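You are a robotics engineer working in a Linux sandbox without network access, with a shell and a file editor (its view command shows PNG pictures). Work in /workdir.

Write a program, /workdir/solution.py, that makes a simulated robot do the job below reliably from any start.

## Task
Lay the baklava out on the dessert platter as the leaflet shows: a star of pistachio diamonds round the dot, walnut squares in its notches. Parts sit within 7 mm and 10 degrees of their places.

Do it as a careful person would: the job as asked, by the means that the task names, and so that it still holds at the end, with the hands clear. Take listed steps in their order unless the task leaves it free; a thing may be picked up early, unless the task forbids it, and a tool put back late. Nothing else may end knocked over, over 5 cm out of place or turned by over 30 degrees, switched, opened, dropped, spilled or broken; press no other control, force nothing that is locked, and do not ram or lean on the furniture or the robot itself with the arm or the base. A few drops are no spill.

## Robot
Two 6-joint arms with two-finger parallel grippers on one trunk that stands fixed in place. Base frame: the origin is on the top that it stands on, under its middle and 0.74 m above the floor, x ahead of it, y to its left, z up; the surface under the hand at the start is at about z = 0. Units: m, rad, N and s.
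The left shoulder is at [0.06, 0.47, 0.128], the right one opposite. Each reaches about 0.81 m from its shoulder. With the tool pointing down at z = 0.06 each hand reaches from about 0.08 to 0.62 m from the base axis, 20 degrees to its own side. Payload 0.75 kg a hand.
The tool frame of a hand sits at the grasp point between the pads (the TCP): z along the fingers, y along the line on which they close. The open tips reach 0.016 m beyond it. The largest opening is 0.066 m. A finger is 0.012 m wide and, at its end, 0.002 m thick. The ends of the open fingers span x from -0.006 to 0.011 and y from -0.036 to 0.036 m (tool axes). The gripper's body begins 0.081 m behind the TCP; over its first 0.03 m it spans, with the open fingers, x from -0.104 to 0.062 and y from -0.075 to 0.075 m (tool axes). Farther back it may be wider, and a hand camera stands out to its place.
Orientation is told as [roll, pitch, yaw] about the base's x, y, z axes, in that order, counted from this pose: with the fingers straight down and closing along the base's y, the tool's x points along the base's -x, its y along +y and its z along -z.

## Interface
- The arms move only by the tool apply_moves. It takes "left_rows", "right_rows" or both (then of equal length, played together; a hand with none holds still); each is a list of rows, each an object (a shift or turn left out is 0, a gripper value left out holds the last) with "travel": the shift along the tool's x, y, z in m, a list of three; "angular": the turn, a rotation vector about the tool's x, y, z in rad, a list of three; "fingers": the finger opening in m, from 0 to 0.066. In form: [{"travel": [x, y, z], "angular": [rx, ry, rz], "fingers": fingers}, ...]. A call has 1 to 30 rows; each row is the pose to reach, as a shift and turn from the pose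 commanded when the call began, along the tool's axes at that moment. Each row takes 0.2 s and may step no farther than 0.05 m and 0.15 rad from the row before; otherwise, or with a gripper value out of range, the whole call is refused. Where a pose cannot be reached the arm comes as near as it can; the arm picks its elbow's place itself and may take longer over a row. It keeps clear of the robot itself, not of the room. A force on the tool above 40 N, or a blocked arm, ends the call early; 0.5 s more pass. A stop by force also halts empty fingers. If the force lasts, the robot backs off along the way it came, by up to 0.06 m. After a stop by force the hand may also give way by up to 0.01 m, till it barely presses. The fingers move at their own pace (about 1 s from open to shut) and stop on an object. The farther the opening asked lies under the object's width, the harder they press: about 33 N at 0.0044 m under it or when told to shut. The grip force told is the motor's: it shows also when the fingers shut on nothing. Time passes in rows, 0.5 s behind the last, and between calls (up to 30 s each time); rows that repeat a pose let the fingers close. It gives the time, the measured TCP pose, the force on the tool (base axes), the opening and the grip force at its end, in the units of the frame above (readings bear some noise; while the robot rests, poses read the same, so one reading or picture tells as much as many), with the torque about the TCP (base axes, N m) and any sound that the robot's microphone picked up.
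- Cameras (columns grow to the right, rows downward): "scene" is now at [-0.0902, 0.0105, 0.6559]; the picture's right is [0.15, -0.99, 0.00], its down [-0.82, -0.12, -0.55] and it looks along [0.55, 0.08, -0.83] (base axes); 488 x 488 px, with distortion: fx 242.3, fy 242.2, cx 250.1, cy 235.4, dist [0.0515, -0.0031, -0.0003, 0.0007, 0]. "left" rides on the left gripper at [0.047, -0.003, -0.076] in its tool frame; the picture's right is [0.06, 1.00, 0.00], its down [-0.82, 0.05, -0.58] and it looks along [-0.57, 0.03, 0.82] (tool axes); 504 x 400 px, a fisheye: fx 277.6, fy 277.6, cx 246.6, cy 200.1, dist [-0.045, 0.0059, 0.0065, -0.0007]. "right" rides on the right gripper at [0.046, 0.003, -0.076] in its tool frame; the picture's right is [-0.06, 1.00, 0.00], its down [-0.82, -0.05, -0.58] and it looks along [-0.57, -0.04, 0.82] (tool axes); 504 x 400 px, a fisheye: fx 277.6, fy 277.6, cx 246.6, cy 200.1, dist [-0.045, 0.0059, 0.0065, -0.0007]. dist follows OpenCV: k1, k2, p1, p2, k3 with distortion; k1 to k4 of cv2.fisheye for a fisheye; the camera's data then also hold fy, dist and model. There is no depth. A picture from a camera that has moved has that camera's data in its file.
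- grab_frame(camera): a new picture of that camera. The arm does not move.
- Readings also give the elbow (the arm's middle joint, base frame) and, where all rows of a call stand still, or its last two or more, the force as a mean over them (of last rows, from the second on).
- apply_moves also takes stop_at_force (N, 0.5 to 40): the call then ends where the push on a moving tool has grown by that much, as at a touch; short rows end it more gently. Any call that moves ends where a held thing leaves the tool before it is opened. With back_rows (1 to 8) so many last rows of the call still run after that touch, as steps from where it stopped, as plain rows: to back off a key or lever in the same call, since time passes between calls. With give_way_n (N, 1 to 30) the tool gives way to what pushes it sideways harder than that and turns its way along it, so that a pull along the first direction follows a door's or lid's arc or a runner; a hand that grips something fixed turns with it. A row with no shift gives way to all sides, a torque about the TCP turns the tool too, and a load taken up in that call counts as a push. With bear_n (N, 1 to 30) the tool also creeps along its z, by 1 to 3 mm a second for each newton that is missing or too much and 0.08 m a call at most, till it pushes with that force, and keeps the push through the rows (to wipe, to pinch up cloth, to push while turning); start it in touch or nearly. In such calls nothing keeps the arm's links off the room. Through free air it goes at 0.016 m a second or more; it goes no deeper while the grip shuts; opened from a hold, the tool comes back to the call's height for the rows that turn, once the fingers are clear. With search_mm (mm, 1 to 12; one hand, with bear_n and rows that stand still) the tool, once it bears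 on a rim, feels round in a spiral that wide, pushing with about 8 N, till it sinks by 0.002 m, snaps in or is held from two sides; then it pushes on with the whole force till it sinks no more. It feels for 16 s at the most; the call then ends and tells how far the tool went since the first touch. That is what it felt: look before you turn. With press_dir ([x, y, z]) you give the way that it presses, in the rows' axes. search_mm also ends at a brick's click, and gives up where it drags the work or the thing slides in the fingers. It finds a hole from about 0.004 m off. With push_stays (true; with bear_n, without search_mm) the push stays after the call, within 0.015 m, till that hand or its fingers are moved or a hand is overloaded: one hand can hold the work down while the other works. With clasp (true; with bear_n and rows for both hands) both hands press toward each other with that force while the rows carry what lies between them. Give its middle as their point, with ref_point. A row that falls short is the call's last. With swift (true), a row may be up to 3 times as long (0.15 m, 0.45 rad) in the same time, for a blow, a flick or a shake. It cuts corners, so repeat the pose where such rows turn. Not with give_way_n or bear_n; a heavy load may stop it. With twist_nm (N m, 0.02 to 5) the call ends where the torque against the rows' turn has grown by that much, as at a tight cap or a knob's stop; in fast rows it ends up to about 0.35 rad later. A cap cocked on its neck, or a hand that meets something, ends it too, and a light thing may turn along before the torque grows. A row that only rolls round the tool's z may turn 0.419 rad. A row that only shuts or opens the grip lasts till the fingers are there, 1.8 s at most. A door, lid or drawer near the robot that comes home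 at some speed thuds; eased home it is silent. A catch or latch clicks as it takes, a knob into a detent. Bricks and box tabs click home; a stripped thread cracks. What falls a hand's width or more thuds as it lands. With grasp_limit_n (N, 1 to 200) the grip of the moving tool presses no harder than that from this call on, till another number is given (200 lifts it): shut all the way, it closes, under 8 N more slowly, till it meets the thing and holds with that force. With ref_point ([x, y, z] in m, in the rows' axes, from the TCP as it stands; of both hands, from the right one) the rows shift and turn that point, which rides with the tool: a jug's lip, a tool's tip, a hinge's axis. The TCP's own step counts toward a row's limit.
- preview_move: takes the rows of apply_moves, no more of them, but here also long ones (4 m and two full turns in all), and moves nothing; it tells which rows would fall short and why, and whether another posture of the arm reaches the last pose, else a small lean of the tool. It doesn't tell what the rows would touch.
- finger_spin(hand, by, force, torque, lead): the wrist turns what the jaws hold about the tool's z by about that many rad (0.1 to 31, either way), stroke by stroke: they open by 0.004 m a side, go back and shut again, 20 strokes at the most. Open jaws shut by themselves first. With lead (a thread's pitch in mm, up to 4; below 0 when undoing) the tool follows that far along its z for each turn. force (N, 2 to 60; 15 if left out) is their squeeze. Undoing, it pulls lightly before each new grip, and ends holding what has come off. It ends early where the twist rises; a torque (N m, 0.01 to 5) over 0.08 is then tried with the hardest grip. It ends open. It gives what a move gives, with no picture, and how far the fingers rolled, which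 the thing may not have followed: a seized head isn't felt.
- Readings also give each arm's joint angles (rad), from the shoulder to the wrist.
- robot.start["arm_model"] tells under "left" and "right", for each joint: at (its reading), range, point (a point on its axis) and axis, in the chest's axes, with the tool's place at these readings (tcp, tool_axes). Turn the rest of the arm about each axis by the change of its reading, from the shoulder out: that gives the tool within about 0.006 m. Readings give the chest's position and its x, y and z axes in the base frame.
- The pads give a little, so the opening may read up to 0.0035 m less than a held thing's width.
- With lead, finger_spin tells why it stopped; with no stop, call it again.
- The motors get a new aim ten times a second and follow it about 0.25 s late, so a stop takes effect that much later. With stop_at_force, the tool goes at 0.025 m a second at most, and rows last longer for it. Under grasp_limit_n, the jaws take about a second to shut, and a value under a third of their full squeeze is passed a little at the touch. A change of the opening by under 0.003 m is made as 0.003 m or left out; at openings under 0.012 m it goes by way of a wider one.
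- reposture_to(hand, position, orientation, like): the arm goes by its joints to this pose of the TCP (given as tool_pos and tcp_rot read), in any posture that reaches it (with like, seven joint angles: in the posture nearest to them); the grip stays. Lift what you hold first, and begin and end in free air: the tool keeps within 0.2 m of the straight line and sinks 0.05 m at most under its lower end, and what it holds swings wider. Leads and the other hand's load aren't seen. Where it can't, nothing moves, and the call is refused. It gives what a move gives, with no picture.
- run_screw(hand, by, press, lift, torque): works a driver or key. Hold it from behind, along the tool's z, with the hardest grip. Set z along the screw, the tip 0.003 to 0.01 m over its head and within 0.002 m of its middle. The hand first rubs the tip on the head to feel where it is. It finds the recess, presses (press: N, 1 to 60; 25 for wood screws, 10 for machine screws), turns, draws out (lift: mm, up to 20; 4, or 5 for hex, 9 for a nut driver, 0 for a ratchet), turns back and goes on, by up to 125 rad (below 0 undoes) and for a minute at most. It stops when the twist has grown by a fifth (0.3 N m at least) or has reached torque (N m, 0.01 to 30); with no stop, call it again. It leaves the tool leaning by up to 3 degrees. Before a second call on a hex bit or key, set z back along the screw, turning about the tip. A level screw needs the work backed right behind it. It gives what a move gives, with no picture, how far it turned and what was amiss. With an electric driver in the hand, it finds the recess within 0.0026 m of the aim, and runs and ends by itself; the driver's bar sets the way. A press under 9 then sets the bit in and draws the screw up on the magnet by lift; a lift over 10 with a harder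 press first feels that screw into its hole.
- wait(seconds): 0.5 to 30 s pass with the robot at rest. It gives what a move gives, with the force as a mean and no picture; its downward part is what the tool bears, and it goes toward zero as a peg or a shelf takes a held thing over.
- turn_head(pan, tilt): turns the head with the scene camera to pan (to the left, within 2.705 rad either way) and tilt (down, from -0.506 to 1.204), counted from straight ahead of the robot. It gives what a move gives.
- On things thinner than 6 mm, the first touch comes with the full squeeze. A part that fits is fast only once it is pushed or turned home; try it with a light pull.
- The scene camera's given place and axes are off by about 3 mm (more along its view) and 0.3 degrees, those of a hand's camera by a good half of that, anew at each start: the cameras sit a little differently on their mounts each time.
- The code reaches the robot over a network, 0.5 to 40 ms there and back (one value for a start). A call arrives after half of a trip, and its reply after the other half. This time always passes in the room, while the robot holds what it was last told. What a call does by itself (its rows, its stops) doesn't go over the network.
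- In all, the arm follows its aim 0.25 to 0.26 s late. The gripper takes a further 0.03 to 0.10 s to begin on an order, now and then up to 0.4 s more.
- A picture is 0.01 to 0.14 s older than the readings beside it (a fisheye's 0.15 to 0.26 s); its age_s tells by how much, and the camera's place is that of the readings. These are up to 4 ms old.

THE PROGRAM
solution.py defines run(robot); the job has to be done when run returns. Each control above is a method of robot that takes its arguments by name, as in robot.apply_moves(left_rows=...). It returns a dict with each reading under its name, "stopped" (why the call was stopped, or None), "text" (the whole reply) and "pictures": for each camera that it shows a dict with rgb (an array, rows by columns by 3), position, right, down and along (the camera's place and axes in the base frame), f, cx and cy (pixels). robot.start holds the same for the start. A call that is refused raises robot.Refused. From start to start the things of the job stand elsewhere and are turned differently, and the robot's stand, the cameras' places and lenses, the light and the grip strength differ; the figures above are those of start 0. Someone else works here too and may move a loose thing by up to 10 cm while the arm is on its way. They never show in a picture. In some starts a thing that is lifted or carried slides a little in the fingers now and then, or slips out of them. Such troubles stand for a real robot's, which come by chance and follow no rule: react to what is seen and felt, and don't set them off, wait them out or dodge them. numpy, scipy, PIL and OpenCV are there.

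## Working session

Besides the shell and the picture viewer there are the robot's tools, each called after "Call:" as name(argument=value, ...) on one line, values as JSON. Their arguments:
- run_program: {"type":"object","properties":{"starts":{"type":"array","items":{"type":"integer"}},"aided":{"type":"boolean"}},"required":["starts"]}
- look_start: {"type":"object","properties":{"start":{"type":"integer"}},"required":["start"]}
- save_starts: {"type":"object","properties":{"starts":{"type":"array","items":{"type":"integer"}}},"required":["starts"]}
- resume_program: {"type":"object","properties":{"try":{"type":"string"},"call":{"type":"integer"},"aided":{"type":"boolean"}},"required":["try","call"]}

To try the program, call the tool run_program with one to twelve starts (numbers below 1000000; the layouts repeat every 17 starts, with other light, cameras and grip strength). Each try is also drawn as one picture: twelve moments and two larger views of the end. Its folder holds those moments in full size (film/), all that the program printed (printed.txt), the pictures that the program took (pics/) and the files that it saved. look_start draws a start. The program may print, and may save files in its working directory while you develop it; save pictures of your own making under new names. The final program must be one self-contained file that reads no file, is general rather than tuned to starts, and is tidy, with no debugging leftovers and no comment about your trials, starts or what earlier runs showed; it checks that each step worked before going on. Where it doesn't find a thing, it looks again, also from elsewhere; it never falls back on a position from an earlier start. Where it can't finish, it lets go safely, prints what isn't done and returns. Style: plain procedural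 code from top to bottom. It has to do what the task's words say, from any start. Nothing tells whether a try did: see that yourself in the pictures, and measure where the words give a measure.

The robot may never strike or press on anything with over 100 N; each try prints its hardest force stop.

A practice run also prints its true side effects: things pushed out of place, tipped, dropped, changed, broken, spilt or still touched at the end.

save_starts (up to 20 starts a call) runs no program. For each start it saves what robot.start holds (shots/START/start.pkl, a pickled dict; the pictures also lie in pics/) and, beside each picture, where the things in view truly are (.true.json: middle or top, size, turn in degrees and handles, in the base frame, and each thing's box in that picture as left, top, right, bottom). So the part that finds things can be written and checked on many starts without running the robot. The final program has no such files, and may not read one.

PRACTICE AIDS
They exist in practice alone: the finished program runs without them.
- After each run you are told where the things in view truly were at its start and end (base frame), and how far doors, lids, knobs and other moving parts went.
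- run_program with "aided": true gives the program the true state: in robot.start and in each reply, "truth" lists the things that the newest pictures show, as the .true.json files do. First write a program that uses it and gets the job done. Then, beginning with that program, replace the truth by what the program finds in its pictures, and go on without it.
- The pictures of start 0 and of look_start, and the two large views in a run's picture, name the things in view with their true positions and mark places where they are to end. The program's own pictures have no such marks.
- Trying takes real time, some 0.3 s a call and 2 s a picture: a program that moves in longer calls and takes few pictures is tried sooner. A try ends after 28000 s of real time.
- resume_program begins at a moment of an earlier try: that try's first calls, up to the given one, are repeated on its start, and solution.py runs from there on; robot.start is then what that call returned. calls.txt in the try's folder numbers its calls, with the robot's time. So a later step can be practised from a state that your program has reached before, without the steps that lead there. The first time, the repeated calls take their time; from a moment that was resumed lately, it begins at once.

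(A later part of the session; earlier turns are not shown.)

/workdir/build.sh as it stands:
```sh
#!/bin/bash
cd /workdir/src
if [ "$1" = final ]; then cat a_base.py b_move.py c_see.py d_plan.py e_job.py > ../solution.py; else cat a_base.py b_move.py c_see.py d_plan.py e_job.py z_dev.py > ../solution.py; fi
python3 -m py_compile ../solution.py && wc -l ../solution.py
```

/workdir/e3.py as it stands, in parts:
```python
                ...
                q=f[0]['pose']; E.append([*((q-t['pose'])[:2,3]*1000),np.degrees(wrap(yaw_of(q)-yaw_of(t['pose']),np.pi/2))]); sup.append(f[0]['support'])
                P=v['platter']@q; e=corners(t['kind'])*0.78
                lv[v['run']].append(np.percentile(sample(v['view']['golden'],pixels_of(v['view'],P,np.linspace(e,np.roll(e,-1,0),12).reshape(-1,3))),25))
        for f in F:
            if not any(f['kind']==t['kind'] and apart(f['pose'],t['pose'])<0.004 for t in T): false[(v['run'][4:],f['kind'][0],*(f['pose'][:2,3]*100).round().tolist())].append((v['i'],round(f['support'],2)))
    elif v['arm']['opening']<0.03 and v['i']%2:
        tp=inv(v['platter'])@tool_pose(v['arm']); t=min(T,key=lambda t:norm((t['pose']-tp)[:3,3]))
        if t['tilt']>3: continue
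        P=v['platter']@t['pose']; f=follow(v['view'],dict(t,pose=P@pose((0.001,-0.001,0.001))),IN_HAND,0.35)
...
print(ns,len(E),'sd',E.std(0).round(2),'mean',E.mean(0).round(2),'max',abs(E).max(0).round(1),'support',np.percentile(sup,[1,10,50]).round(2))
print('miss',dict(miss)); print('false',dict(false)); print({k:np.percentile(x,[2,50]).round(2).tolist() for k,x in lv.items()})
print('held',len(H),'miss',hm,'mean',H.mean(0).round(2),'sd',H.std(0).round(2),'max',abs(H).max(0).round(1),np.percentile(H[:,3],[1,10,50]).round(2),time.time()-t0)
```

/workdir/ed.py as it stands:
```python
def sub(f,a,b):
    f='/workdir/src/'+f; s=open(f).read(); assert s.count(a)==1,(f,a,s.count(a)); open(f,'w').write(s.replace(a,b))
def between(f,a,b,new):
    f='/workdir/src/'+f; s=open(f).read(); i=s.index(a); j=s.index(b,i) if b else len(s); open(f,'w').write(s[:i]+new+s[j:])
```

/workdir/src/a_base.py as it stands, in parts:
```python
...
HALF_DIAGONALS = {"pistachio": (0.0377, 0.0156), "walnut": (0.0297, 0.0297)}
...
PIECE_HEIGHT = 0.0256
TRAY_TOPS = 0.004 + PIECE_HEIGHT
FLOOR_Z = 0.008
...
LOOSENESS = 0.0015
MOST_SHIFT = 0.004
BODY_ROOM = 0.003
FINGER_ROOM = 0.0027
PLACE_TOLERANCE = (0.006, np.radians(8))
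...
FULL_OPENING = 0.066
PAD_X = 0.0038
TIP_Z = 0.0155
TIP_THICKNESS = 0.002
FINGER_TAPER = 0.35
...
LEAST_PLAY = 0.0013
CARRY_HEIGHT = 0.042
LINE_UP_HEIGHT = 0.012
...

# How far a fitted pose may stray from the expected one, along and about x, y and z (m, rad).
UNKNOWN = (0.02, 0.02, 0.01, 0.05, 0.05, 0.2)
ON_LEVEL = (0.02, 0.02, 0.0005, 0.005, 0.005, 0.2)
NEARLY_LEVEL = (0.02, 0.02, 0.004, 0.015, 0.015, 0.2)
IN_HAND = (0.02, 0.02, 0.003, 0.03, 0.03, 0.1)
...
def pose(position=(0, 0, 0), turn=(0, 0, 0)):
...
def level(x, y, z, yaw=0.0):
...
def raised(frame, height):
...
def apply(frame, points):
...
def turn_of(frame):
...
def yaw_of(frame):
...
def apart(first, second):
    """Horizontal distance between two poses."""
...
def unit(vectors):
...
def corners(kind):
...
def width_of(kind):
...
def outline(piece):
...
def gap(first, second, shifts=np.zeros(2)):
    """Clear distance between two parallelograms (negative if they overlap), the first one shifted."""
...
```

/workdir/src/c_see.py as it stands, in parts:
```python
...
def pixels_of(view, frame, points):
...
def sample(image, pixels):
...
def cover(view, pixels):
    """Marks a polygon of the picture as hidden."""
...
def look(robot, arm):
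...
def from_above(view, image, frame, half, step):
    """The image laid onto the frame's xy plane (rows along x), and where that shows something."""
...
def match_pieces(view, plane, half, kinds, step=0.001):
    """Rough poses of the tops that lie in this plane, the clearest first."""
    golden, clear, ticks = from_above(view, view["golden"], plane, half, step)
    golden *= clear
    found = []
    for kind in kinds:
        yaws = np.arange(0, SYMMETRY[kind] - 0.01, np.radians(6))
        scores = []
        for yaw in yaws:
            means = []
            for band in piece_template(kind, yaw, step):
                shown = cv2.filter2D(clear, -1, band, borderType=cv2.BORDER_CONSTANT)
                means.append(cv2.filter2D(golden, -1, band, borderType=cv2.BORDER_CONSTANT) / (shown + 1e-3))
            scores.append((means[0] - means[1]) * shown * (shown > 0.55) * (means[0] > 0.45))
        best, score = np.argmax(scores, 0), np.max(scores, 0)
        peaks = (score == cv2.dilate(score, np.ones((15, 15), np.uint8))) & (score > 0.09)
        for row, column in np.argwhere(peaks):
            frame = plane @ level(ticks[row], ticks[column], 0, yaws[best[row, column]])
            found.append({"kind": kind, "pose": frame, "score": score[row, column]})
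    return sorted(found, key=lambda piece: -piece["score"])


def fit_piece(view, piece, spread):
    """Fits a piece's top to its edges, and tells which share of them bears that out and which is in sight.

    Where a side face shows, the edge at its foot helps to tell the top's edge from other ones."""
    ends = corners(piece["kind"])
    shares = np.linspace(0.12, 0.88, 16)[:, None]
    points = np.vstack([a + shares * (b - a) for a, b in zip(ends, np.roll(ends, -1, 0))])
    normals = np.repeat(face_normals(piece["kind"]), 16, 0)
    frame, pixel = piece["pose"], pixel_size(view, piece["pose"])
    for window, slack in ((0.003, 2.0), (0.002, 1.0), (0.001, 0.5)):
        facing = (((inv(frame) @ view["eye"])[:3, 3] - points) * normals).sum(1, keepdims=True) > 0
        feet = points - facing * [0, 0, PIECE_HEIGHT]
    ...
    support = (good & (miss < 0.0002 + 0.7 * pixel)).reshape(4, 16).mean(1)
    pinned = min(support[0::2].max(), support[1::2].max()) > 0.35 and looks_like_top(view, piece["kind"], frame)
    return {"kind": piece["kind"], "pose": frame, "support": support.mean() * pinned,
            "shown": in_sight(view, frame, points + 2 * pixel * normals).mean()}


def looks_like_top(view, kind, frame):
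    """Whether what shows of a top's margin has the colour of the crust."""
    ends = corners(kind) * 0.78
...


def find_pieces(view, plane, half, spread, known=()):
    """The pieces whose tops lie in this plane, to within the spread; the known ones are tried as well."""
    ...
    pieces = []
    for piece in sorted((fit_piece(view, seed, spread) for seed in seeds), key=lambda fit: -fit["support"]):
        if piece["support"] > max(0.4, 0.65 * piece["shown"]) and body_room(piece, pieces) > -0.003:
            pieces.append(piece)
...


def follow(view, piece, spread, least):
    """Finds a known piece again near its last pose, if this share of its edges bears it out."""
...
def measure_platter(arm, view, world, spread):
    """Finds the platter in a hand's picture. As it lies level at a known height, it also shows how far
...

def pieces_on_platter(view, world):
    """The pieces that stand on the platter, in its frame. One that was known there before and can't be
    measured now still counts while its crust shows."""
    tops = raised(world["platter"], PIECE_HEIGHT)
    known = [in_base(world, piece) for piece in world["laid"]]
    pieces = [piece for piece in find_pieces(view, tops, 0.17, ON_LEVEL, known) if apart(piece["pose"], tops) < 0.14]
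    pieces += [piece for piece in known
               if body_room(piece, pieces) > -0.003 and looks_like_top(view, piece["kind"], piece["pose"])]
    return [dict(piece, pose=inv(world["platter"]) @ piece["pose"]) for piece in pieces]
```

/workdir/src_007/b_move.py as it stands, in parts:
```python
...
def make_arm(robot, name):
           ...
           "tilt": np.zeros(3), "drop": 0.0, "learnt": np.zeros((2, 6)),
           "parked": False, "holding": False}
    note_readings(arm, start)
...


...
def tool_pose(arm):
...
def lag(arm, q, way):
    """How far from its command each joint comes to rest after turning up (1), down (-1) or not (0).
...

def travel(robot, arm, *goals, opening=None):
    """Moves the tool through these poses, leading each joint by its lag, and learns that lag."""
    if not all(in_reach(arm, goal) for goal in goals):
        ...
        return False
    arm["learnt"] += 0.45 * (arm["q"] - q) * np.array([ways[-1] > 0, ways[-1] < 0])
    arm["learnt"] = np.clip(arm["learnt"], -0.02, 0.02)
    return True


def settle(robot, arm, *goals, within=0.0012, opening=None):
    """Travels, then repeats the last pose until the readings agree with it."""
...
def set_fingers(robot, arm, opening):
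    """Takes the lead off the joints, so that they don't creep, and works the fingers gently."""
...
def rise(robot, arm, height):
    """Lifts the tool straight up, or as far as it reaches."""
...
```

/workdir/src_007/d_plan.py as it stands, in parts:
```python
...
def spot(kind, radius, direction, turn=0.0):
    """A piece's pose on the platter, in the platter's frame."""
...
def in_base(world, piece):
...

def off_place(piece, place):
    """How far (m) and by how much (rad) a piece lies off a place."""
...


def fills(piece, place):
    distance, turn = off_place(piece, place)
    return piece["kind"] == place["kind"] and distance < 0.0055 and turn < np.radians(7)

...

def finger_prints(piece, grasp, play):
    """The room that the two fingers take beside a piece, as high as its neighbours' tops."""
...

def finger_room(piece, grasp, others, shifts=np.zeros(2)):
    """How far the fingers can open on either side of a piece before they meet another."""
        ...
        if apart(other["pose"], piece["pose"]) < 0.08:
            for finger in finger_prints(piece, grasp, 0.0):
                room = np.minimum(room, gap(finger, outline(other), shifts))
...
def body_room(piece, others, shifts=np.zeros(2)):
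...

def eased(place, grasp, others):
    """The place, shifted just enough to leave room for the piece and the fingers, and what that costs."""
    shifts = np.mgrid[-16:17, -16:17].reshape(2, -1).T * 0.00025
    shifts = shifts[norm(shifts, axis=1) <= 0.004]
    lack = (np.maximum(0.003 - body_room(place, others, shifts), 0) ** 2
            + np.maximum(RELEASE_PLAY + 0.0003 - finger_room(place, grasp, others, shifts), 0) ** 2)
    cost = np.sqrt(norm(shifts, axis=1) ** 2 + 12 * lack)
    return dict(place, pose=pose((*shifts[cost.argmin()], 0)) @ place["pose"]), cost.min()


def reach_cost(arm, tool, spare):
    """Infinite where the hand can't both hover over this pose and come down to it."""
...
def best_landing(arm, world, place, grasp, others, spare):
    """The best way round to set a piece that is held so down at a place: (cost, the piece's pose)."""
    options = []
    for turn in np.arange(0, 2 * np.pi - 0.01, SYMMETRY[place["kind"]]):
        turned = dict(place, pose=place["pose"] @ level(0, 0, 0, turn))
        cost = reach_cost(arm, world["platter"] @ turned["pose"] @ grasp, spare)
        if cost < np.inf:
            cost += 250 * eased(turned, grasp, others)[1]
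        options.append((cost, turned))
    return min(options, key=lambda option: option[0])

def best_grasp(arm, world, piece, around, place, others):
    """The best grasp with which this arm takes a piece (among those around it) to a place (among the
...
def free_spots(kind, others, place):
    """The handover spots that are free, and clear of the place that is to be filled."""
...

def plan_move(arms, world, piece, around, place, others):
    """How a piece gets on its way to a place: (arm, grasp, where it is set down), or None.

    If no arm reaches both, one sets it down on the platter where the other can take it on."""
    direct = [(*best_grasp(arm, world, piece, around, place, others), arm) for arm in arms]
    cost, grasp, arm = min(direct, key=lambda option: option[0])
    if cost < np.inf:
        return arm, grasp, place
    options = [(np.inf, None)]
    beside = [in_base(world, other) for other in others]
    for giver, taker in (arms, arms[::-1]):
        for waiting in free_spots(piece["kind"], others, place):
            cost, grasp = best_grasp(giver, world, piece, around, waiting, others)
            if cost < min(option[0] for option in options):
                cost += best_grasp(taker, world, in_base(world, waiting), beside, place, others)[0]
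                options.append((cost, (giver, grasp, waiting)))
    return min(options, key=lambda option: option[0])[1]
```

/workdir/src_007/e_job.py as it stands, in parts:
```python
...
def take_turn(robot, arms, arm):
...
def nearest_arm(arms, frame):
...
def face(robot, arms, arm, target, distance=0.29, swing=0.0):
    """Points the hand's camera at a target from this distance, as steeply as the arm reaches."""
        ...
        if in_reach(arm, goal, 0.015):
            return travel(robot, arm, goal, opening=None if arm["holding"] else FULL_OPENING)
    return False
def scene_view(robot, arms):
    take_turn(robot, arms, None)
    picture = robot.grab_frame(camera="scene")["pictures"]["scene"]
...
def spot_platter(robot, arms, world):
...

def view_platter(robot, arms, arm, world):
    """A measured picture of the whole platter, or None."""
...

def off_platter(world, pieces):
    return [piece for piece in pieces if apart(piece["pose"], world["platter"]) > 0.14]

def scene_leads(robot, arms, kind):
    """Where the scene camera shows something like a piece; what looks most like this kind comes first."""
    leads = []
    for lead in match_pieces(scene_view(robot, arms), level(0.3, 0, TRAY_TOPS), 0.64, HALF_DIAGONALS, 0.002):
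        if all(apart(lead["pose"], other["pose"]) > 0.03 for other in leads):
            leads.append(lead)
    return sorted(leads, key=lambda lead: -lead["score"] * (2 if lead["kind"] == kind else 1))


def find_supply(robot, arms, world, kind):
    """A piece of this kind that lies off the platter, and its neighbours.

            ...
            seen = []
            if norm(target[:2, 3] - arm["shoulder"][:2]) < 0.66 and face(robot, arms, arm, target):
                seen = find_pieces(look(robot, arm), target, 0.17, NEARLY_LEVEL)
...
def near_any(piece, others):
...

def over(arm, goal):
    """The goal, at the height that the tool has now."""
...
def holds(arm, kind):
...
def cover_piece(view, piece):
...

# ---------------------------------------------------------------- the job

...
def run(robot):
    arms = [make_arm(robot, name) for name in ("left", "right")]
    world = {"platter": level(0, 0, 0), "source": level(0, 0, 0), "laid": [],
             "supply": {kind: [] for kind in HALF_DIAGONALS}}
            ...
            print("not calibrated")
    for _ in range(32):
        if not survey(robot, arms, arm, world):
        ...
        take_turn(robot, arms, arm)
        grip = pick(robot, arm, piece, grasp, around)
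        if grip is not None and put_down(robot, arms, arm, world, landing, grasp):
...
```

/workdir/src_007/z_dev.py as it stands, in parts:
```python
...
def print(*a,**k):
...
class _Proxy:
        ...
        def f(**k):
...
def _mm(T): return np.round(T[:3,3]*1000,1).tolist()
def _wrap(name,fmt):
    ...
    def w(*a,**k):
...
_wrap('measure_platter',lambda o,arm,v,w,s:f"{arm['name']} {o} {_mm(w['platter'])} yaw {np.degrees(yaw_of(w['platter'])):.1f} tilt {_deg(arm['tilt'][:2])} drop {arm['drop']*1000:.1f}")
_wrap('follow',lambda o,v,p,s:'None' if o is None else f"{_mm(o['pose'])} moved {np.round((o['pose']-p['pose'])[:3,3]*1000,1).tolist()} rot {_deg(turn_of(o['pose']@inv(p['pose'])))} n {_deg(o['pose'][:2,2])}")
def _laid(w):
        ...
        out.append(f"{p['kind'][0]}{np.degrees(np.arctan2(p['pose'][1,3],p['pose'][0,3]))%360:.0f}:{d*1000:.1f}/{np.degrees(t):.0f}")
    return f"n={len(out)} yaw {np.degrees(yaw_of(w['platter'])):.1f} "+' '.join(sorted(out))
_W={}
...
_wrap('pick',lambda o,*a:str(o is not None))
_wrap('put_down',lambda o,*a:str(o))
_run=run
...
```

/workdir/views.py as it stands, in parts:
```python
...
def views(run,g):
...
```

View /workdir/v/a.png

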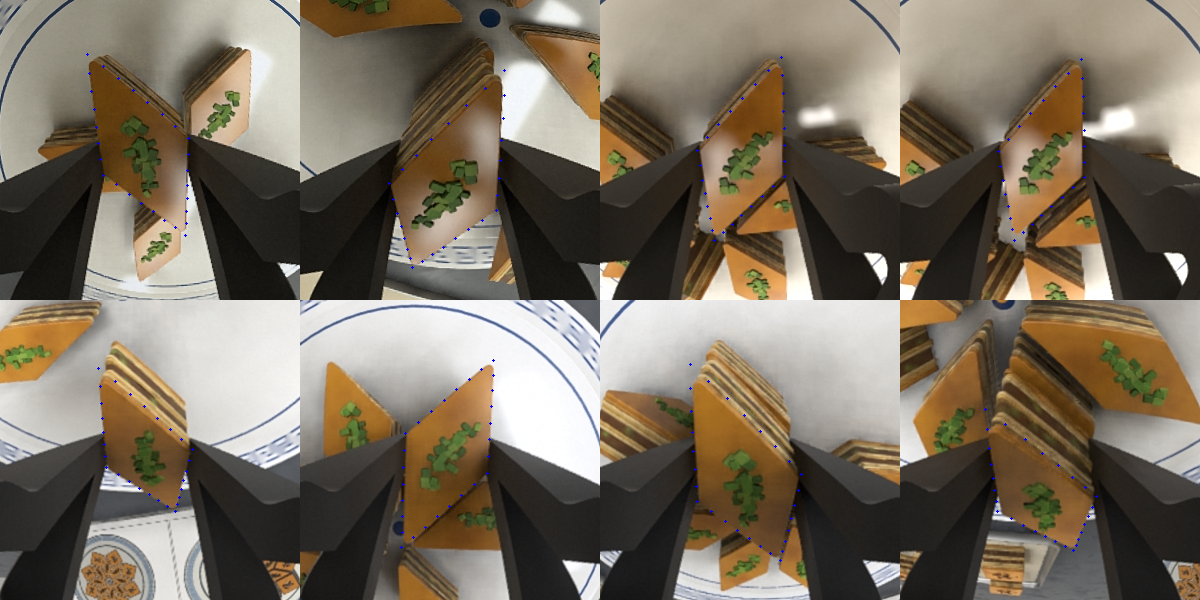

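```bash
cd /workdir && python3 - <<'EOF'
from ed import *
sub('c_see.py',''' > 0.35 and looks_like_top(view, piece["kind"], frame)
''',''' > 0.35
''')
between('c_see.py','def looks_like_top','def find_pieces','''def cover_piece(view, piece, margin=0.001):
    top = corners(piece["kind"]) * (1 + 2 * margin / width_of(piece["kind"]))
    pixels = pixels_of(view, piece["pose"], np.vstack([top, top - [0, 0, PIECE_HEIGHT]]))
    cover(view, cv2.convexHull(pixels.astype(np.float32))[:, 0])


''')
sub('c_see.py','(means[0] > 0.45)','(means[0] > 0.3)')
between('c_see.py','def pieces_on_platter',None,'''def pieces_on_platter(view, world):
    """The pieces that stand on the platter, in its frame."""
    tops = raised(world["platter"], PIECE_HEIGHT)
    pieces = find_pieces(view, tops, 0.15, ON_LEVEL, [in_base(world, piece) for piece in world["laid"]])
    return [on_platter(world, piece) for piece in pieces if apart(piece["pose"], tops) < 0.14]


def pastry_blobs(view, world, pieces):
    """Where pastry shows on the platter that is none of these pieces, in the platter's frame."""
    for piece in pieces:
        cover_piece(view, in_base(world, piece), 0.002)
    golden, clear, ticks = from_above(view, view["golden"], raised(world["platter"], PIECE_HEIGHT), 0.14, 0.001)
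    pastry = (golden > 0.4) & (clear > 0) & (np.hypot(ticks[:, None], ticks) < 0.13)
    pastry = cv2.morphologyEx(pastry.astype(np.uint8), cv2.MORPH_OPEN, np.ones((7, 7), np.uint8))
    _, _, stats, middles = cv2.connectedComponentsWithStats(pastry)
    return [level(*(ticks[0] + 0.001 * middle[::-1]), PIECE_HEIGHT)
            for stat, middle in zip(stats[1:], middles[1:]) if stat[cv2.CC_STAT_AREA] > 200]


''')
sub('d_plan.py','''def off_place(''','''def on_platter(world, piece):
    return dict(piece, pose=inv(world["platter"]) @ piece["pose"])


def off_place(''')
EOF
python3 - <<'EOF'
s=open('/workdir/e3.py').read()
s=s.replace("""                P=v['platter']@q; e=corners(t['kind'])*0.78
                lv[v['run']].append(np.percentile(sample(v['view']['golden'],pixels_of(v['view'],P,np.linspace(e,np.roll(e,-1,0),12).reshape(-1,3))),25))
""","")
s=s.replace("""    elif v['arm']['opening']<0.03""","""        B=pastry_blobs(v['view'],dict(platter=v['platter']),F)
        odd=[t for t in T if norm(t['pose'][:2,3])<0.13 and not any(apart(f['pose'],t['pose'])<0.004 for f in F)]
        lv[(v['run'][4:],'blob' if B else 'none','odd' if odd else 'clean')].append(v['i'])
    elif v['arm']['opening']<0.045""").replace("print({k:np.percentile(x,[2,50]).round(2).tolist() for k,x in lv.items()})","print({k:(x if (k[1]=='blob')!=(k[2]=='odd') else len(x)) for k,x in lv.items()})").replace("round(f['support'],2)","round(float(f['support']),2)").replace("        if t['tilt']>3: continue","        if t['tilt']>3 or abs(v['arm']['opening']-width_of(t['kind']))>0.0018: continue")
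open('/workdir/e3.py','w').write(s)
EOF
(python3 e3.py '007_start1*' > v/o1.txt & python3 e3.py '007_start[25]' > v/o2.txt; wait); cat v/o1.txt v/o2.txt | cut -c1-900
```

```text
Traceback (most recent call last):
  File "/workdir/e3.py", line 21, in <module>
    B=pastry_blobs(v['view'],dict(platter=v['platter']),F)
  File "<string>", line 696, in pastry_blobs
TypeError: cover_piece() takes 2 positional arguments but 3 were given
Traceback (most recent call last):
  File "/workdir/e3.py", line 21, in <module>
    B=pastry_blobs(v['view'],dict(platter=v['platter']),F)
  File "<string>", line 696, in pastry_blobs
TypeError: cover_piece() takes 2 positional arguments but 3 were given
```

```bash
cd /workdir && python3 - <<'EOF'
from ed import *
sub('b_move.py','''"parked": False, "holding": False}''','''"parked": False, "load": None}''')
sub('b_move.py','''def travel(robot, arm, *goals, opening=None):
    """Moves the tool through these poses, leading each joint by its lag, and learns that lag."""''','''def travel(robot, arm, *goals, opening=None, touching=False):
    """Moves the tool through these poses, leading each joint by its lag. Free moves refine that lag."""''')
sub('b_move.py','''    arm["learnt"] += 0.45 * (arm["q"] - q) * np.array([ways[-1] > 0, ways[-1] < 0])
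    arm["learnt"] = np.clip(arm["learnt"], -0.02, 0.02)
''','''    if not touching:
        change = np.clip(0.45 * (arm["q"] - q), -0.003, 0.003) * np.array([ways[-1] > 0, ways[-1] < 0])
        arm["learnt"] = np.clip(arm["learnt"] + change, -0.02, 0.02)
''')
sub('d_plan.py','''distance < 0.0055 and turn < np.radians(7)''','''distance < PLACE_TOLERANCE[0] and turn < PLACE_TOLERANCE[1]''')
between('d_plan.py','def finger_prints','def finger_room','''def finger_prints(piece, grasp):
    """The room that the two fingers take beside a piece, at the height of its top."""
    tips = apply(grasp, [[PAD_X - 0.0055, 0, TIP_Z], [PAD_X + 0.0055, 0, TIP_Z]])
    edges = np.array([[-0.23, 0, -1], [0.23, 0, -1]]) @ grasp[:3, :3].T
    lengths = -tips[:, 2:] / edges[:, 2:]
    across = unit(grasp[:3, 1] * [1, 1, 0])
    ends = tips + lengths * edges
    ends -= np.outer(ends @ across, across)
    near = width_of(piece["kind"]) / 2
    far = near + TIP_THICKNESS + FINGER_TAPER * lengths.max()
    return [apply(piece["pose"], np.vstack([ends + near * way, ends[::-1] + far * way]))[:, :2]
            for way in (across, -across)]


''')
sub('d_plan.py','finger_prints(piece, grasp, 0.0)','finger_prints(piece, grasp)')
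between('d_plan.py','def eased','def reach_cost','''def eased(place, grasp, others):
    """The place, shifted just enough to leave room for the piece and the fingers, and what that costs."""
    shifts = np.mgrid[-16:17, -16:17].reshape(2, -1).T * MOST_SHIFT / 16
    shifts = shifts[norm(shifts, axis=1) <= MOST_SHIFT]
    lack = (np.maximum(BODY_ROOM - body_room(place, others, shifts), 0) ** 2
            + np.maximum(FINGER_ROOM - finger_room(place, grasp, others, shifts), 0) ** 2)
    cost = np.sqrt(norm(shifts - LOOSENESS * unit(place["pose"][:2, 3]), axis=1) ** 2 + 12 * lack)
    return dict(place, pose=pose((*shifts[cost.argmin()], 0)) @ place["pose"]), cost.min()


''')
sub('d_plan.py','''    """The best way round to set a piece that is held so down at a place: (cost, the piece's pose)."""''','''    """The best way to set a piece that is held so down at a place: (cost, the piece as it will stand)."""''')
sub('d_plan.py','''        turned = dict(place, pose=place["pose"] @ level(0, 0, 0, turn))
        cost = reach_cost(arm, world["platter"] @ turned["pose"] @ grasp, spare)
        if cost < np.inf:
            cost += 250 * eased(turned, grasp, others)[1]
        options.append((cost, turned))
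''','''        landing = dict(place, pose=place["pose"] @ level(0, 0, 0, turn))
        cost = reach_cost(arm, world["platter"] @ landing["pose"] @ grasp, spare)
        if cost < np.inf:
            landing, tightness = eased(landing, grasp, others)
            cost += 300 * tightness
        options.append((cost, landing))
''')
sub('e_job.py','''opening=None if arm["holding"] else''','''opening=None if arm["load"] else''')
between('e_job.py','def view_platter','def off_platter','''def view_platter(robot, arms, arm, world, swing):
    """A measured picture of the whole platter, or None."""
    for turn in (swing, swing, swing + 0.4, swing - 0.4):
        aimed = world["platter"]
        if face(robot, arms, arm, aimed, swing=turn):
            view = look(robot, arm)
            if holds(arm):
                cover_piece(view, held_piece(arm))
            if measure_platter(arm, view, world, UNKNOWN):
                if apart(aimed, world["platter"]) < 0.025:
                    return view
                continue
        spot_platter(robot, arms, world)
        if not arm["load"]:
            arm = nearest_arm(arms, world["platter"])
    return None


def survey(robot, arms, arm, world):
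    """Notes what lies on the platter. Looks from further sides while glare or a finger may hide something."""
    found = []
    for swing in (0.0, 0.8, -0.8):
        view = view_platter(robot, arms, arm, world, swing)
        if view is None:
            return False
        found += [piece for piece in pieces_on_platter(view, world) if body_room(piece, found) > -0.003]
        world["blobs"] = pastry_blobs(view, world, found)
        if not world["blobs"] and all(near_any(piece, found) for piece in world["laid"]):
            break
    world["laid"] = found
    return True


''')
between('e_job.py','def scene_leads','def find_supply','''def scene_leads(robot, arms, kind):
    """Where the scene camera shows something like a piece; what looks most like this kind comes first."""
    leads = []
    for lead in match_pieces(scene_view(robot, arms), level(0.3, 0, TRAY_TOPS), 0.64, HALF_DIAGONALS, 0.002):
        way = lead["pose"][:2, 3] - nearest_arm(arms, lead["pose"])["shoulder"][:2]
        if way[0] > 0.02 and 0.12 < norm(way) < 0.66 and not near_any(lead, leads):
            leads.append(lead)
    return sorted(leads, key=lambda lead: -lead["score"] * (2 if lead["kind"] == kind else 1))


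''')
sub('e_job.py','''            if norm(target[:2, 3] - arm["shoulder"][:2]) < 0.66 and face(robot, arms, arm, target):''','''            if face(robot, arms, arm, target):''')
between('e_job.py','def over(',"# ---------------------------------------------------------------- the job",'''def holds(arm):
    """Whether the fingers still stand as far apart as the load is wide."""
    if arm["load"] and abs(arm["opening"] - width_of(arm["load"]["kind"])) > 0.004:
        arm["load"] = None
    return arm["load"] is not None


def held_piece(arm):
    return {"kind": arm["load"]["kind"], "pose": tool_pose(arm) @ inv(arm["load"]["grasp"])}


def let_go(robot, arm, play):
    """Opens each finger by this much and draws them straight up."""
    set_fingers(robot, arm, min(arm["opening"] + 0.0007 + 2 * play, FULL_OPENING))
    arm["load"] = None
    rise(robot, arm, CARRY_HEIGHT)


def pick(robot, arm, piece, grasp, around):
    """Takes a piece by two opposite faces and lifts it. Gives where it stood, or None."""
    kind = piece["kind"]
    play = np.clip(finger_room(piece, grasp, around) - 0.001, LEAST_PLAY, 0.007)
    path, within = [raised(piece["pose"] @ grasp, CARRY_HEIGHT)], 0.006
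    for _ in range(6):
        if not settle(robot, arm, *path, within=within, opening=width_of(kind) + 2 * play):
            break
        piece = follow(look(robot, arm), piece, NEARLY_LEVEL, 0.5)
        if piece is None:
            break
        goal = piece["pose"] @ grasp
        aside, above = apart(goal, tool_pose(arm)), tool_pose(arm)[2, 3] - goal[2, 3]
        if above < 0.005 and aside < 0.004:
            if max(aside, abs(above)) > 0.0013 and not settle(robot, arm, goal):
                break
            arm["load"] = {"kind": kind, "grasp": grasp}
            if not (set_fingers(robot, arm, 0.0) and holds(arm)):
                let_go(robot, arm, play)
                return None
            rise(robot, arm, CARRY_HEIGHT)
            return piece["pose"] if holds(arm) else None
        if above < 0.008 and aside > play:
            path = [raised(tool_pose(arm), 0.025), raised(goal, 0.025)]
        elif above > 0.02 and (play < 0.005 or aside > 0.015):
            path, within = [raised(goal, 0.025), raised(goal, 0.014)], 0.0012
        else:
            path, within = [raised(goal, min(above, 0.02)), goal], 0.003
    rise(robot, arm, CARRY_HEIGHT)
    return None


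def check_load(robot, arm, world):
    """Measures in one picture how the piece sits in the hand, and tells whether the platter showed too."""
    view = look(robot, arm)
    held = follow(view, held_piece(arm), IN_HAND, 0.4)
    if held:
        arm["load"]["grasp"] = inv(held["pose"]) @ tool_pose(arm)
    cover_piece(view, held_piece(arm))
    return measure_platter(arm, view, world, NEARLY_LEVEL)


def tool_for(arm, world, landing, height):
    """The tool's pose that holds the piece this high over its landing."""
    return world["platter"] @ raised(landing["pose"], height) @ arm["load"]["grasp"]


def left_to_go(arm, world, landing):
    """How far aside of its landing and how high over it the held piece is."""
    offset = (on_platter(world, held_piece(arm))["pose"] - landing["pose"])[:3, 3]
    return norm(offset[:2]), offset[2]


def choose_landing(arm, world, place, to_wait):
    """How the held piece will stand at its place or, if that is blocked or out of reach, at a free spot."""
    grasp, others = arm["load"]["grasp"], world["laid"]
    cost, landing = best_landing(arm, world, place, grasp, others, 0.0)
    if not to_wait and cost < np.inf and min(body_room(landing, others), finger_room(landing, grasp, others)) > 0:
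        return landing
    options = [best_landing(arm, world, waiting, grasp, others, 0.003)
               for waiting in free_spots(place["kind"], others, place)]
    cost, landing = min(options, key=lambda option: option[0], default=(np.inf, None))
    return landing if cost < np.inf else None


def hover(robot, arms, arm, world, place, to_wait):
    """Carries the piece over its landing and makes sure that the platter is still there. Gives the landing."""
    landing = choose_landing(arm, world, place, to_wait)
    for _ in range(4):
        if landing is None:
            break
        expected = world["platter"]
        settle(robot, arm, tool_for(arm, world, landing, CARRY_HEIGHT), within=0.005)
        if not holds(arm):
            break
        stayed = check_load(robot, arm, world) and apart(expected, world["platter"]) < 0.012
        if not (stayed or survey(robot, arms, arm, world) and holds(arm)):
            break
        landing = choose_landing(arm, world, place, to_wait)
        if stayed and landing and left_to_go(arm, world, landing)[0] < 0.015:
            if norm(turn_of(inv(tool_pose(arm)) @ tool_for(arm, world, landing, 0))) < 0.3:
                return landing
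    return None


def move_and_check(robot, arm, world, *path, touching=False):
    """Moves the held piece and measures it anew. Tells whether the move went through with the piece."""
    went = travel(robot, arm, *path, touching=touching)
    if holds(arm):
        check_load(robot, arm, world)
    return went and holds(arm)


def lower(robot, arm, world, landing):
    """Lines the piece up while the fingers are still over its neighbours, then sets it straight down.
    Tells whether it stands there."""
    path = [tool_for(arm, world, landing, PIECE_HEIGHT + 0.007)]
    for attempt in range(3):
        if not move_and_check(robot, arm, world, *path, tool_for(arm, world, landing, LINE_UP_HEIGHT)):
            return False
        aside, above = left_to_go(arm, world, landing)
        if above > LINE_UP_HEIGHT + 0.006:
            return False
        if aside > 0.0015:
            settle(robot, arm, tool_for(arm, world, landing, LINE_UP_HEIGHT), within=0.001)
        if not (holds(arm) and move_and_check(robot, arm, world, tool_for(arm, world, landing, -0.001), touching=True)):
            return False
        above = left_to_go(arm, world, landing)[1]
        if above > 0.002 and not move_and_check(robot, arm, world, raised(tool_pose(arm), -above), touching=True):
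            return False
        aside, above = left_to_go(arm, world, landing)
        if aside < 0.0016 + 0.0005 * attempt and above < 0.003 + 0.001 * attempt:
            return True
        path = [raised(tool_pose(arm), LINE_UP_HEIGHT)]
    return False


def lift_load(robot, arm):
    """Takes the held piece back up to the height at which it is carried."""
    lacking = FLOOR_Z + PIECE_HEIGHT + CARRY_HEIGHT - held_piece(arm)["pose"][2, 3]
    if lacking > 0.003:
        rise(robot, arm, lacking)


def put_down(robot, arms, arm, world, place):
    """Sets the held piece down at its place or, failing that, at a free spot of the platter."""
    for to_wait in (False, False, True):
        landing = hover(robot, arms, arm, world, place, to_wait)
        if landing and lower(robot, arm, world, landing):
            piece = on_platter(world, held_piece(arm))
            room = finger_room(piece, arm["load"]["grasp"], world["laid"])
            let_go(robot, arm, np.clip(room - 0.001, LEAST_PLAY, 0.004))
            world["laid"].append(dict(piece, pose=level(*piece["pose"][:2, 3], PIECE_HEIGHT, yaw_of(piece["pose"]))))
            return
        if holds(arm):
            lift_load(robot, arm)
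        if not (holds(arm) and survey(robot, arms, arm, world) and holds(arm)):
            return


def put_back(robot, arm, origin):
    """Sets the held piece down where it was taken."""
    goal = origin @ arm["load"]["grasp"]
    lift_load(robot, arm)
    if settle(robot, arm, raised(goal, CARRY_HEIGHT), raised(goal, LINE_UP_HEIGHT)):
        travel(robot, arm, goal, touching=True)
    let_go(robot, arm, LEAST_PLAY)


''')
between('e_job.py','        grip = pick(','    take_turn(robot, arms, None)','''        origin = pick(robot, arm, piece, grasp, around)
        if holds(arm):
            put_down(robot, arms, arm, world, landing)
        if holds(arm):
            put_back(robot, arm, origin)
''')
sub('e_job.py','range(32)','range(36)')
sub('e_job.py','"laid": [],','"laid": [], "blobs": [],')
sub('z_dev.py',"lambda o,v,p,s:'None' if o is None else f\"","lambda o,v,p,s,l:'None' if o is None else f\"s {o['support']:.2f} ")
sub('z_dev.py',"_wrap('put_down',lambda o,*a:str(o))","""_wrap('put_back',lambda o,*a:'!')
_wrap('hover',lambda o,r,arms,arm,w,pl,tw:'None' if o is None else f"shift {np.round((o['pose']-pl['pose'])[:2,3]*1000,1).tolist()} body {body_room(o,w['laid'])*1000:.1f} finger {finger_room(o,arm['load']['grasp'],w['laid'])*1000:.1f} depth {-apply(arm['load']['grasp'],(PAD_X,0,TIP_Z))[2]*1000:.1f}")
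_wrap('left_to_go',lambda o,*a:f"{o[0]*1000:.1f} {o[1]*1000:.1f}")
_wrap('lower',lambda o,*a:str(o))""")
sub('z_dev.py','''f"n={len(out)} yaw''','''f"n={len(out)} blobs {[_mm(b)[:2] for b in w['blobs']]} yaw''')
EOF
./build.sh; (python3 e3.py '007_start1*' > v/o1.txt & python3 e3.py '007_start[25]' > v/o2.txt; wait); cat v/o1.txt v/o2.txt | cut -c1-900; cat t6.py
```

```text
1275 ../solution.py
55 188 sd [0.51 0.48 0.43] mean [ 0.06 -0.48  0.02] max [1.6 1.7 1.5] support [0.59 0.88 0.98]
miss {('start11', -3.0, 10.0): [425, 477, 527, 579, 598, 615, 631, 647], ('start15', 4.0, 2.0): [338], ('start15', 0.0, 5.0): [381]}
false {('start11', 'p', -2.0, 10.0): [(425, 0.41), (598, 0.41), (647, 0.44)], ('start11', 'w', -4.0, 6.0): [(477, 0.53)], ('start15', 'p', -4.0, 6.0): [(381, 0.55)], ('start15', 'p', -3.0, 5.0): [(443, 0.58)]}
{('start11', 'none', 'clean'): 16, ('start11', 'blob', 'odd'): 17, ('start15', 'none', 'clean'): 7, ('start15', 'blob', 'odd'): 14, ('start15', 'none', 'odd'): [443]}
held 154 miss [] mean [-0.12 -0.03  0.68  0.89] sd [1.1  0.84 1.   0.07] max [10.6  4.7  3.7  1. ] [0.68 0.82 0.91] 84.72723197937012
53 209 sd [0.72 0.62 0.79] mean [ 0.25 -0.09 -0.05] max [2.3 1.4 2.4] support [0.72 0.78 0.97]
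miss {}
false {('start2', 'p', -5.0, -3.0): [(460, 0.64)], ('start2', 'w', -10.0, -4.0): [(630, 0.62)], ('start2', 'p', -4.0, 1.0): [(672, 0.98), (677, 1.0), (682, 0.98), (687, 1.0), (692, 1.0), (697, 0.98), (702, 0.97), (707, 1.0), (712, 1.0), (717, 1.0), (722, 1.0), (727, 1.0), (732, 1.0), (737, 1.0)]}
{('start2', 'none', 'clean'): 10, ('start2', 'blob', 'odd'): 19, ('start2', 'none', 'odd'): [349, 382, 460, 499], ('start5', 'none', 'clean'): 20}
held 102 miss [] mean [-0.19  0.43  0.54  0.86] sd [0.83 0.99 1.18 0.09] max [3.3 3.5 3.5 1. ] [0.66 0.74 0.88] 70.3332576751709
from views import *
import json,time
exec(source())
np.set_printoptions(precision=2,suppress=True,linewidth=220)
V=views('006_start9',globals()); print([round(float(np.degrees(yaw_of(e['platter']))),2) for e in V if e['ok']])
# dry plan over all layouts
for s in range(17):
    rb=Fake(dict(start=pickle.load(open(f'shots/{s}/start.pkl','rb')),log=[])); T=json.load(open(f'shots/{s}/pics/000_scene.true.json'))['things']
    arms=[make_arm(rb,h) for h in ('left','right')]
    w={'platter':level(*T[0]['centre'][:2],FLOOR_Z,wrap(np.radians(T[0]['yaw']),np.pi/4)),'laid':[]}
    S={k:[{'kind':k,'pose':level(*t['centre'][:2],TRAY_TOPS,np.radians(t['yaw']+(45 if k=='walnut' else 0)))} for t in T if k in t['name']] for k in HALF_DIAGONALS}
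    S['walnut'].append(S['walnut'][-1]); out=[]; t0=time.time(); worst=0
    globals()['find_supply']=lambda r,a,w,k:(S[k].pop(0),[])
    while open_places(w) and len(out)<30:
        piece,around,place=next_move(None,arms,w); plan=plan_move(arms,w,piece,around,place,w['laid'])
        if plan is None: out.append('NONE'); break
        arm,grasp,landing=plan; l=eased(choose_landing(arm,w,landing,grasp),grasp,w['laid'])[0]; w['laid'].append(l)
        worst=max(worst,apart(l['pose'],landing['pose']))
        out.append(f"{arm['name'][0]}{np.degrees(np.arcsin(grasp[2,0])):.0f}{'' if landing is place else '>'}")
    print(s,' '.join(out),'worst',round(worst*1000,1),round(time.time()-t0,1))
```

```bash
cd /workdir && python3 - <<'EOF'
from ed import *
sub('c_see.py','max(0.4, 0.65 * piece["shown"])','max(0.5, 0.7 * piece["shown"])')
s=open('t6.py').read()
s=s.replace("V=views('006_start9',globals()); print([round(float(np.degrees(yaw_of(e['platter']))),2) for e in V if e['ok']])\n","")
s=s.replace("l=eased(choose_landing(arm,w,landing,grasp),grasp,w['laid'])[0]; w['laid'].append(l)","arm['load']=dict(kind=piece['kind'],grasp=grasp); l=choose_landing(arm,w,landing,False); B.append(body_room(l,w['laid'])); F.append(finger_room(l,grasp,w['laid'])); w['laid'].append(l)")
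s=s.replace("worst=0","worst=0; B=[]; F=[]").replace("round(time.time()-t0,1))","'body',round(min(B)*1000,1),'finger',round(min(F)*1000,1),round(time.time()-t0,1))").replace("range(17)","range(int(sys.argv[1]),17,2)")
open('t6.py','w').write(s)
EOF
./build.sh; (python3 t6.py 0 > v/o1.txt & python3 t6.py 1 > v/o2.txt; wait); cat v/o1.txt v/o2.txt | sort -n
```

```text
1275 ../solution.py
0 l0 l0 l0 l0 l0 l0 l0 l0 r-24 l0 r-16 r0 r0 r0> l0 r0 r8 r0 worst 160.2 body 3.0 finger 2.1 1.3
1 l-16 l-8 l0 l0 l-8 l-16 l0 l0 r0 r0 r0 r0 r0 r0 r0 r0 worst 3.9 body 3.0 finger 2.1 1.1
2 l-24 l-24 l8 l-8 l0> r0 l24 l0 l24 r-16 l-24 r-8 r0 r0 r-16 r0 r0 r0 worst 160.2 body 2.5 finger 1.1 1.1
3 l0 l0 l0 l0 l0 l0 l0 l0 r0> l0 r0> l0 r-8 r-8 r0> l0 r24 l0 r0> l0 r0 worst 123.0 body 2.9 finger 0.9 2.0
4 l0> r0 r-16 l16 l-8 l0> r0 r-24 l24 l-8 r0 r0 r0 r0 r0 r0 r0 r0 worst 4.0 body 2.5 finger 2.4 1.2
5 l0 l0 l0 l0 l0 l0 l0 l0 r-8> l0 r-8> l0 r-16 r-16 r-8> l0 r-8> l0 r-8> l0 r-8 worst 4.0 body 2.6 finger 0.4 2.0
6 l0 l0 l0 l0 l0 l0 l0 l0 r0> l0 r-24 r0 r0 r0> l0 r-16 r16 r0 worst 4.0 body 2.6 finger 1.7 1.5
7 l0 l0 l0 l0 l0 l-8 l0 l0 r0> l0 r0> l0 r-8 r0 r0> l-8 r16 r24 r0 worst 3.9 body 2.6 finger 1.7 1.8
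8 l0> r0 l0> r0 l24 l-16 l0> r0 l0> r0 l-16 l0> r0 r0 r0 r0 r0 r0 r0 r0 r0 worst 4.0 body 2.9 finger 2.4 1.8
9 l-8 l0 l0 l0 l0 l-8 l0 l0 r-8 r0 r0 r0 r8 r0 r0 r0 worst 3.9 body 2.9 finger 2.3 1.1
10 l0> r0 l-24 l-16 l-8 l0> r0 l24 l-8 l24 r16 r0 r0 r0 r-8 r0 r0 r0 worst 4.0 body 2.5 finger 1.2 1.3
11 l0> r0 l0> r0 l0> r0 l-24 l0> r0 l0> r0 l-16 l0> r0 r8 r0 r0 r0 r-8 r0 r0 r0 worst 4.0 body 2.9 finger 2.3 1.8
12 l0> r0 l16 l-8 l0 l-24 l16 l0 l8 r16 r0 r0 r0 r8 r0 r0 r0 worst 3.9 body 2.6 finger 1.2 1.1
13 l0 l0 l0 l0 l0 l0 l0 l0 r0> l0 r0> l0 r-8 r0 r0> l-8 r-16 r-24 r0 worst 3.9 body 2.6 finger 1.7 1.8
14 l-8 l0 l0 l0 l-8 l0 l0 l0 r0> l0 r0> l0 r-8 r0 r0> l-8 r-16 r-24 r0 worst 3.9 body 2.6 finger 1.3 1.8
15 l-8 l-8 l0 l0 l0 l-8 l0 l0 r-24 l-8 r-16 r0 r0 r24 r0 r-8 r0 worst 160.2 body 2.6 finger 2.0 1.1
16 l24 l-16 l-8 l0 l-16 l-24 l0 l-8 r0 r0 r0 r0 r-8 r0 r0 r0 worst 3.9 body 2.9 finger 1.2 1.0
```

```bash
cd /workdir && python3 - <<'EOF'
from ed import *
between('d_plan.py','def plan_move',None,'''def plan_move(arms, world, piece, around, place, others):
    """How a piece gets on its way to a place: (arm, grasp, where it is set down), or None.

    If no arm reaches both with ease, one sets it down on the platter where the other can take it on."""
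    options = [(np.inf, None)]
    for arm in arms:
        cost, grasp = best_grasp(arm, world, piece, around, place, others)
        options.append((cost - HANDOVER_COST, (arm, grasp, place)))
    beside = [in_base(world, other) for other in others]
    for giver, taker in (arms, arms[::-1]):
        for waiting in free_spots(piece["kind"], others, place):
            if min(option[0] for option in options) > 0 and gap(outline(in_base(world, waiting)), outline(piece)) > 0:
                cost, grasp = best_grasp(giver, world, piece, around, waiting, others)
                if cost < min(option[0] for option in options):
                    cost += best_grasp(taker, world, in_base(world, waiting), beside, place, others)[0]
                    options.append((cost, (giver, grasp, waiting)))
    return min(options, key=lambda option: option[0])[1]


''')
sub('a_base.py','''
# How far a fitted''','''HANDOVER_COST = 1.2

# How far a fitted''')
s=open('t6.py').read()
s=s.replace("""else '>'}")""","""else '>'}"+(f"({F[-1]*1000:.1f})" if F[-1]<0.002 else ''))""")
open('t6.py','w').write(s)
EOF
./build.sh; (python3 t6.py 0 > v/o1.txt & python3 t6.py 1 > v/o2.txt; wait); cat v/o1.txt v/o2.txt | sort -n
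```

```text
1276 ../solution.py
0 l0 l0 l0 l0 l0 l0 l0 l0 r0> l0 r0> l0 r0 r0 r0> l0 r0 r8 r0 worst 3.7 body 3.0 finger 2.4 2.2
1 l-16 l-8 l0 l0 l-8 l0> r0 l0 l0 r0 r0 r0 r0 r0 r0 r0 r0 worst 3.9 body 3.0 finger 2.4 1.6
2 l0> r0 l0> r0 l8 l-8 l0> r0 l0> r0 l0 l0> r-8 r-16(0.2) r-8 r0 r0 r-16 r0 r0 r0 worst 4.0 body 2.9 finger 0.2 2.6
3 l0 l0 l0 l0 l0 l0 l0 l0 r0> l0 r0> l0 r0> l0 r-8 r0> l0 r0> l0 r0> l0 r0 worst 3.9 body 2.9 finger 2.3 2.9
4 l0> r0 l0> r0 l0> r0 l-8 l0> r0 l0> r0 l0> r0 l-8 r0 r0 r0 r0 r0 r0 r0 r0 worst 3.9 body 2.9 finger 2.4 2.1
5 l0 l0 l0 l0 l0 l0 l0 l0 r-8> l0 r-8> l0 r-8> l0 r-16 r-8> l0 r-8> l0 r-8> l0 r-8 worst 3.9 body 2.6 finger 2.0 2.7
6 l0 l0 l0 l0 l0 l0 l0 l0 r0> l0 r0> l0 r0 r0 r0> l0 r-16 r0> l-8 r0 worst 3.9 body 2.6 finger 2.0 2.3
7 l0 l0 l0 l0 l0 l-8 l0 l0 r0> l0 r0> l0 r-8 r0 r0> l-8 r16 r0> l-16 r0 worst 3.9 body 2.6 finger 2.0 2.6
8 l0> r0 l0> r0 l0> r0 l-16 l0> r0 l0> r0 l-16 l0> r0 r0 r0 r0 r0 r0 r0 r0 r0 worst 4.0 body 2.9 finger 2.4 2.2
9 l-8 l0 l0 l0 l0 l-8 l0 l0 r0> l0 r0 r0 r0 r8 r0 r0 r0 worst 3.9 body 3.0 finger 2.4 2.3
10 l0> r0 l0> r0 l0> r0 l-8 l0> r0 l0> r0 l-8 l0> r0 r16 r0 r0 r0 r-8 r0 r0 r0 worst 3.9 body 2.6 finger 2.0 2.5
11 l0> r0 l0> r0 l0> r0 l-24 l0> r0 l0> r0 l-16 l0> r0 r8 r0 r0 r0 r-8 r0 r0 r0 worst 4.0 body 2.9 finger 2.3 2.4
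12 l0> r0 l0> r0 l-8 l0 l0> r0 l0> r0 l0 l8 r16(1.9) r0 r0 r0 r8 r0 r0 r0 worst 3.9 body 2.6 finger 1.9 2.1
13 l0 l0 l0 l0 l0 l0 l0 l0 r0> l0 r0> l0 r-8 r0 r0> l-8 r-16 r0> l-16 r0 worst 3.9 body 2.6 finger 2.0 2.6
14 l-8 l0 l0 l0 l-8 l0 l0 l0 r0> l0 r0> l0 r-8 r0 r0> l-8 r-16 r-24(1.3) r0 worst 3.9 body 2.6 finger 1.3 2.4
15 l-8 l-8 l0 l0 l0 l-8 l0 l0 r0> l-8 r0> l0 r0 r0 r0> l0 r0 r-8 r0 worst 3.9 body 2.9 finger 2.2 2.7
16 l0> r0 l0> r0 l-8 l0 l0> r0 l0> r0 l0 l-8 r0 r0 r0 r0 r-8 r0 r0 r0 worst 3.9 body 2.9 finger 2.4 2.1
```

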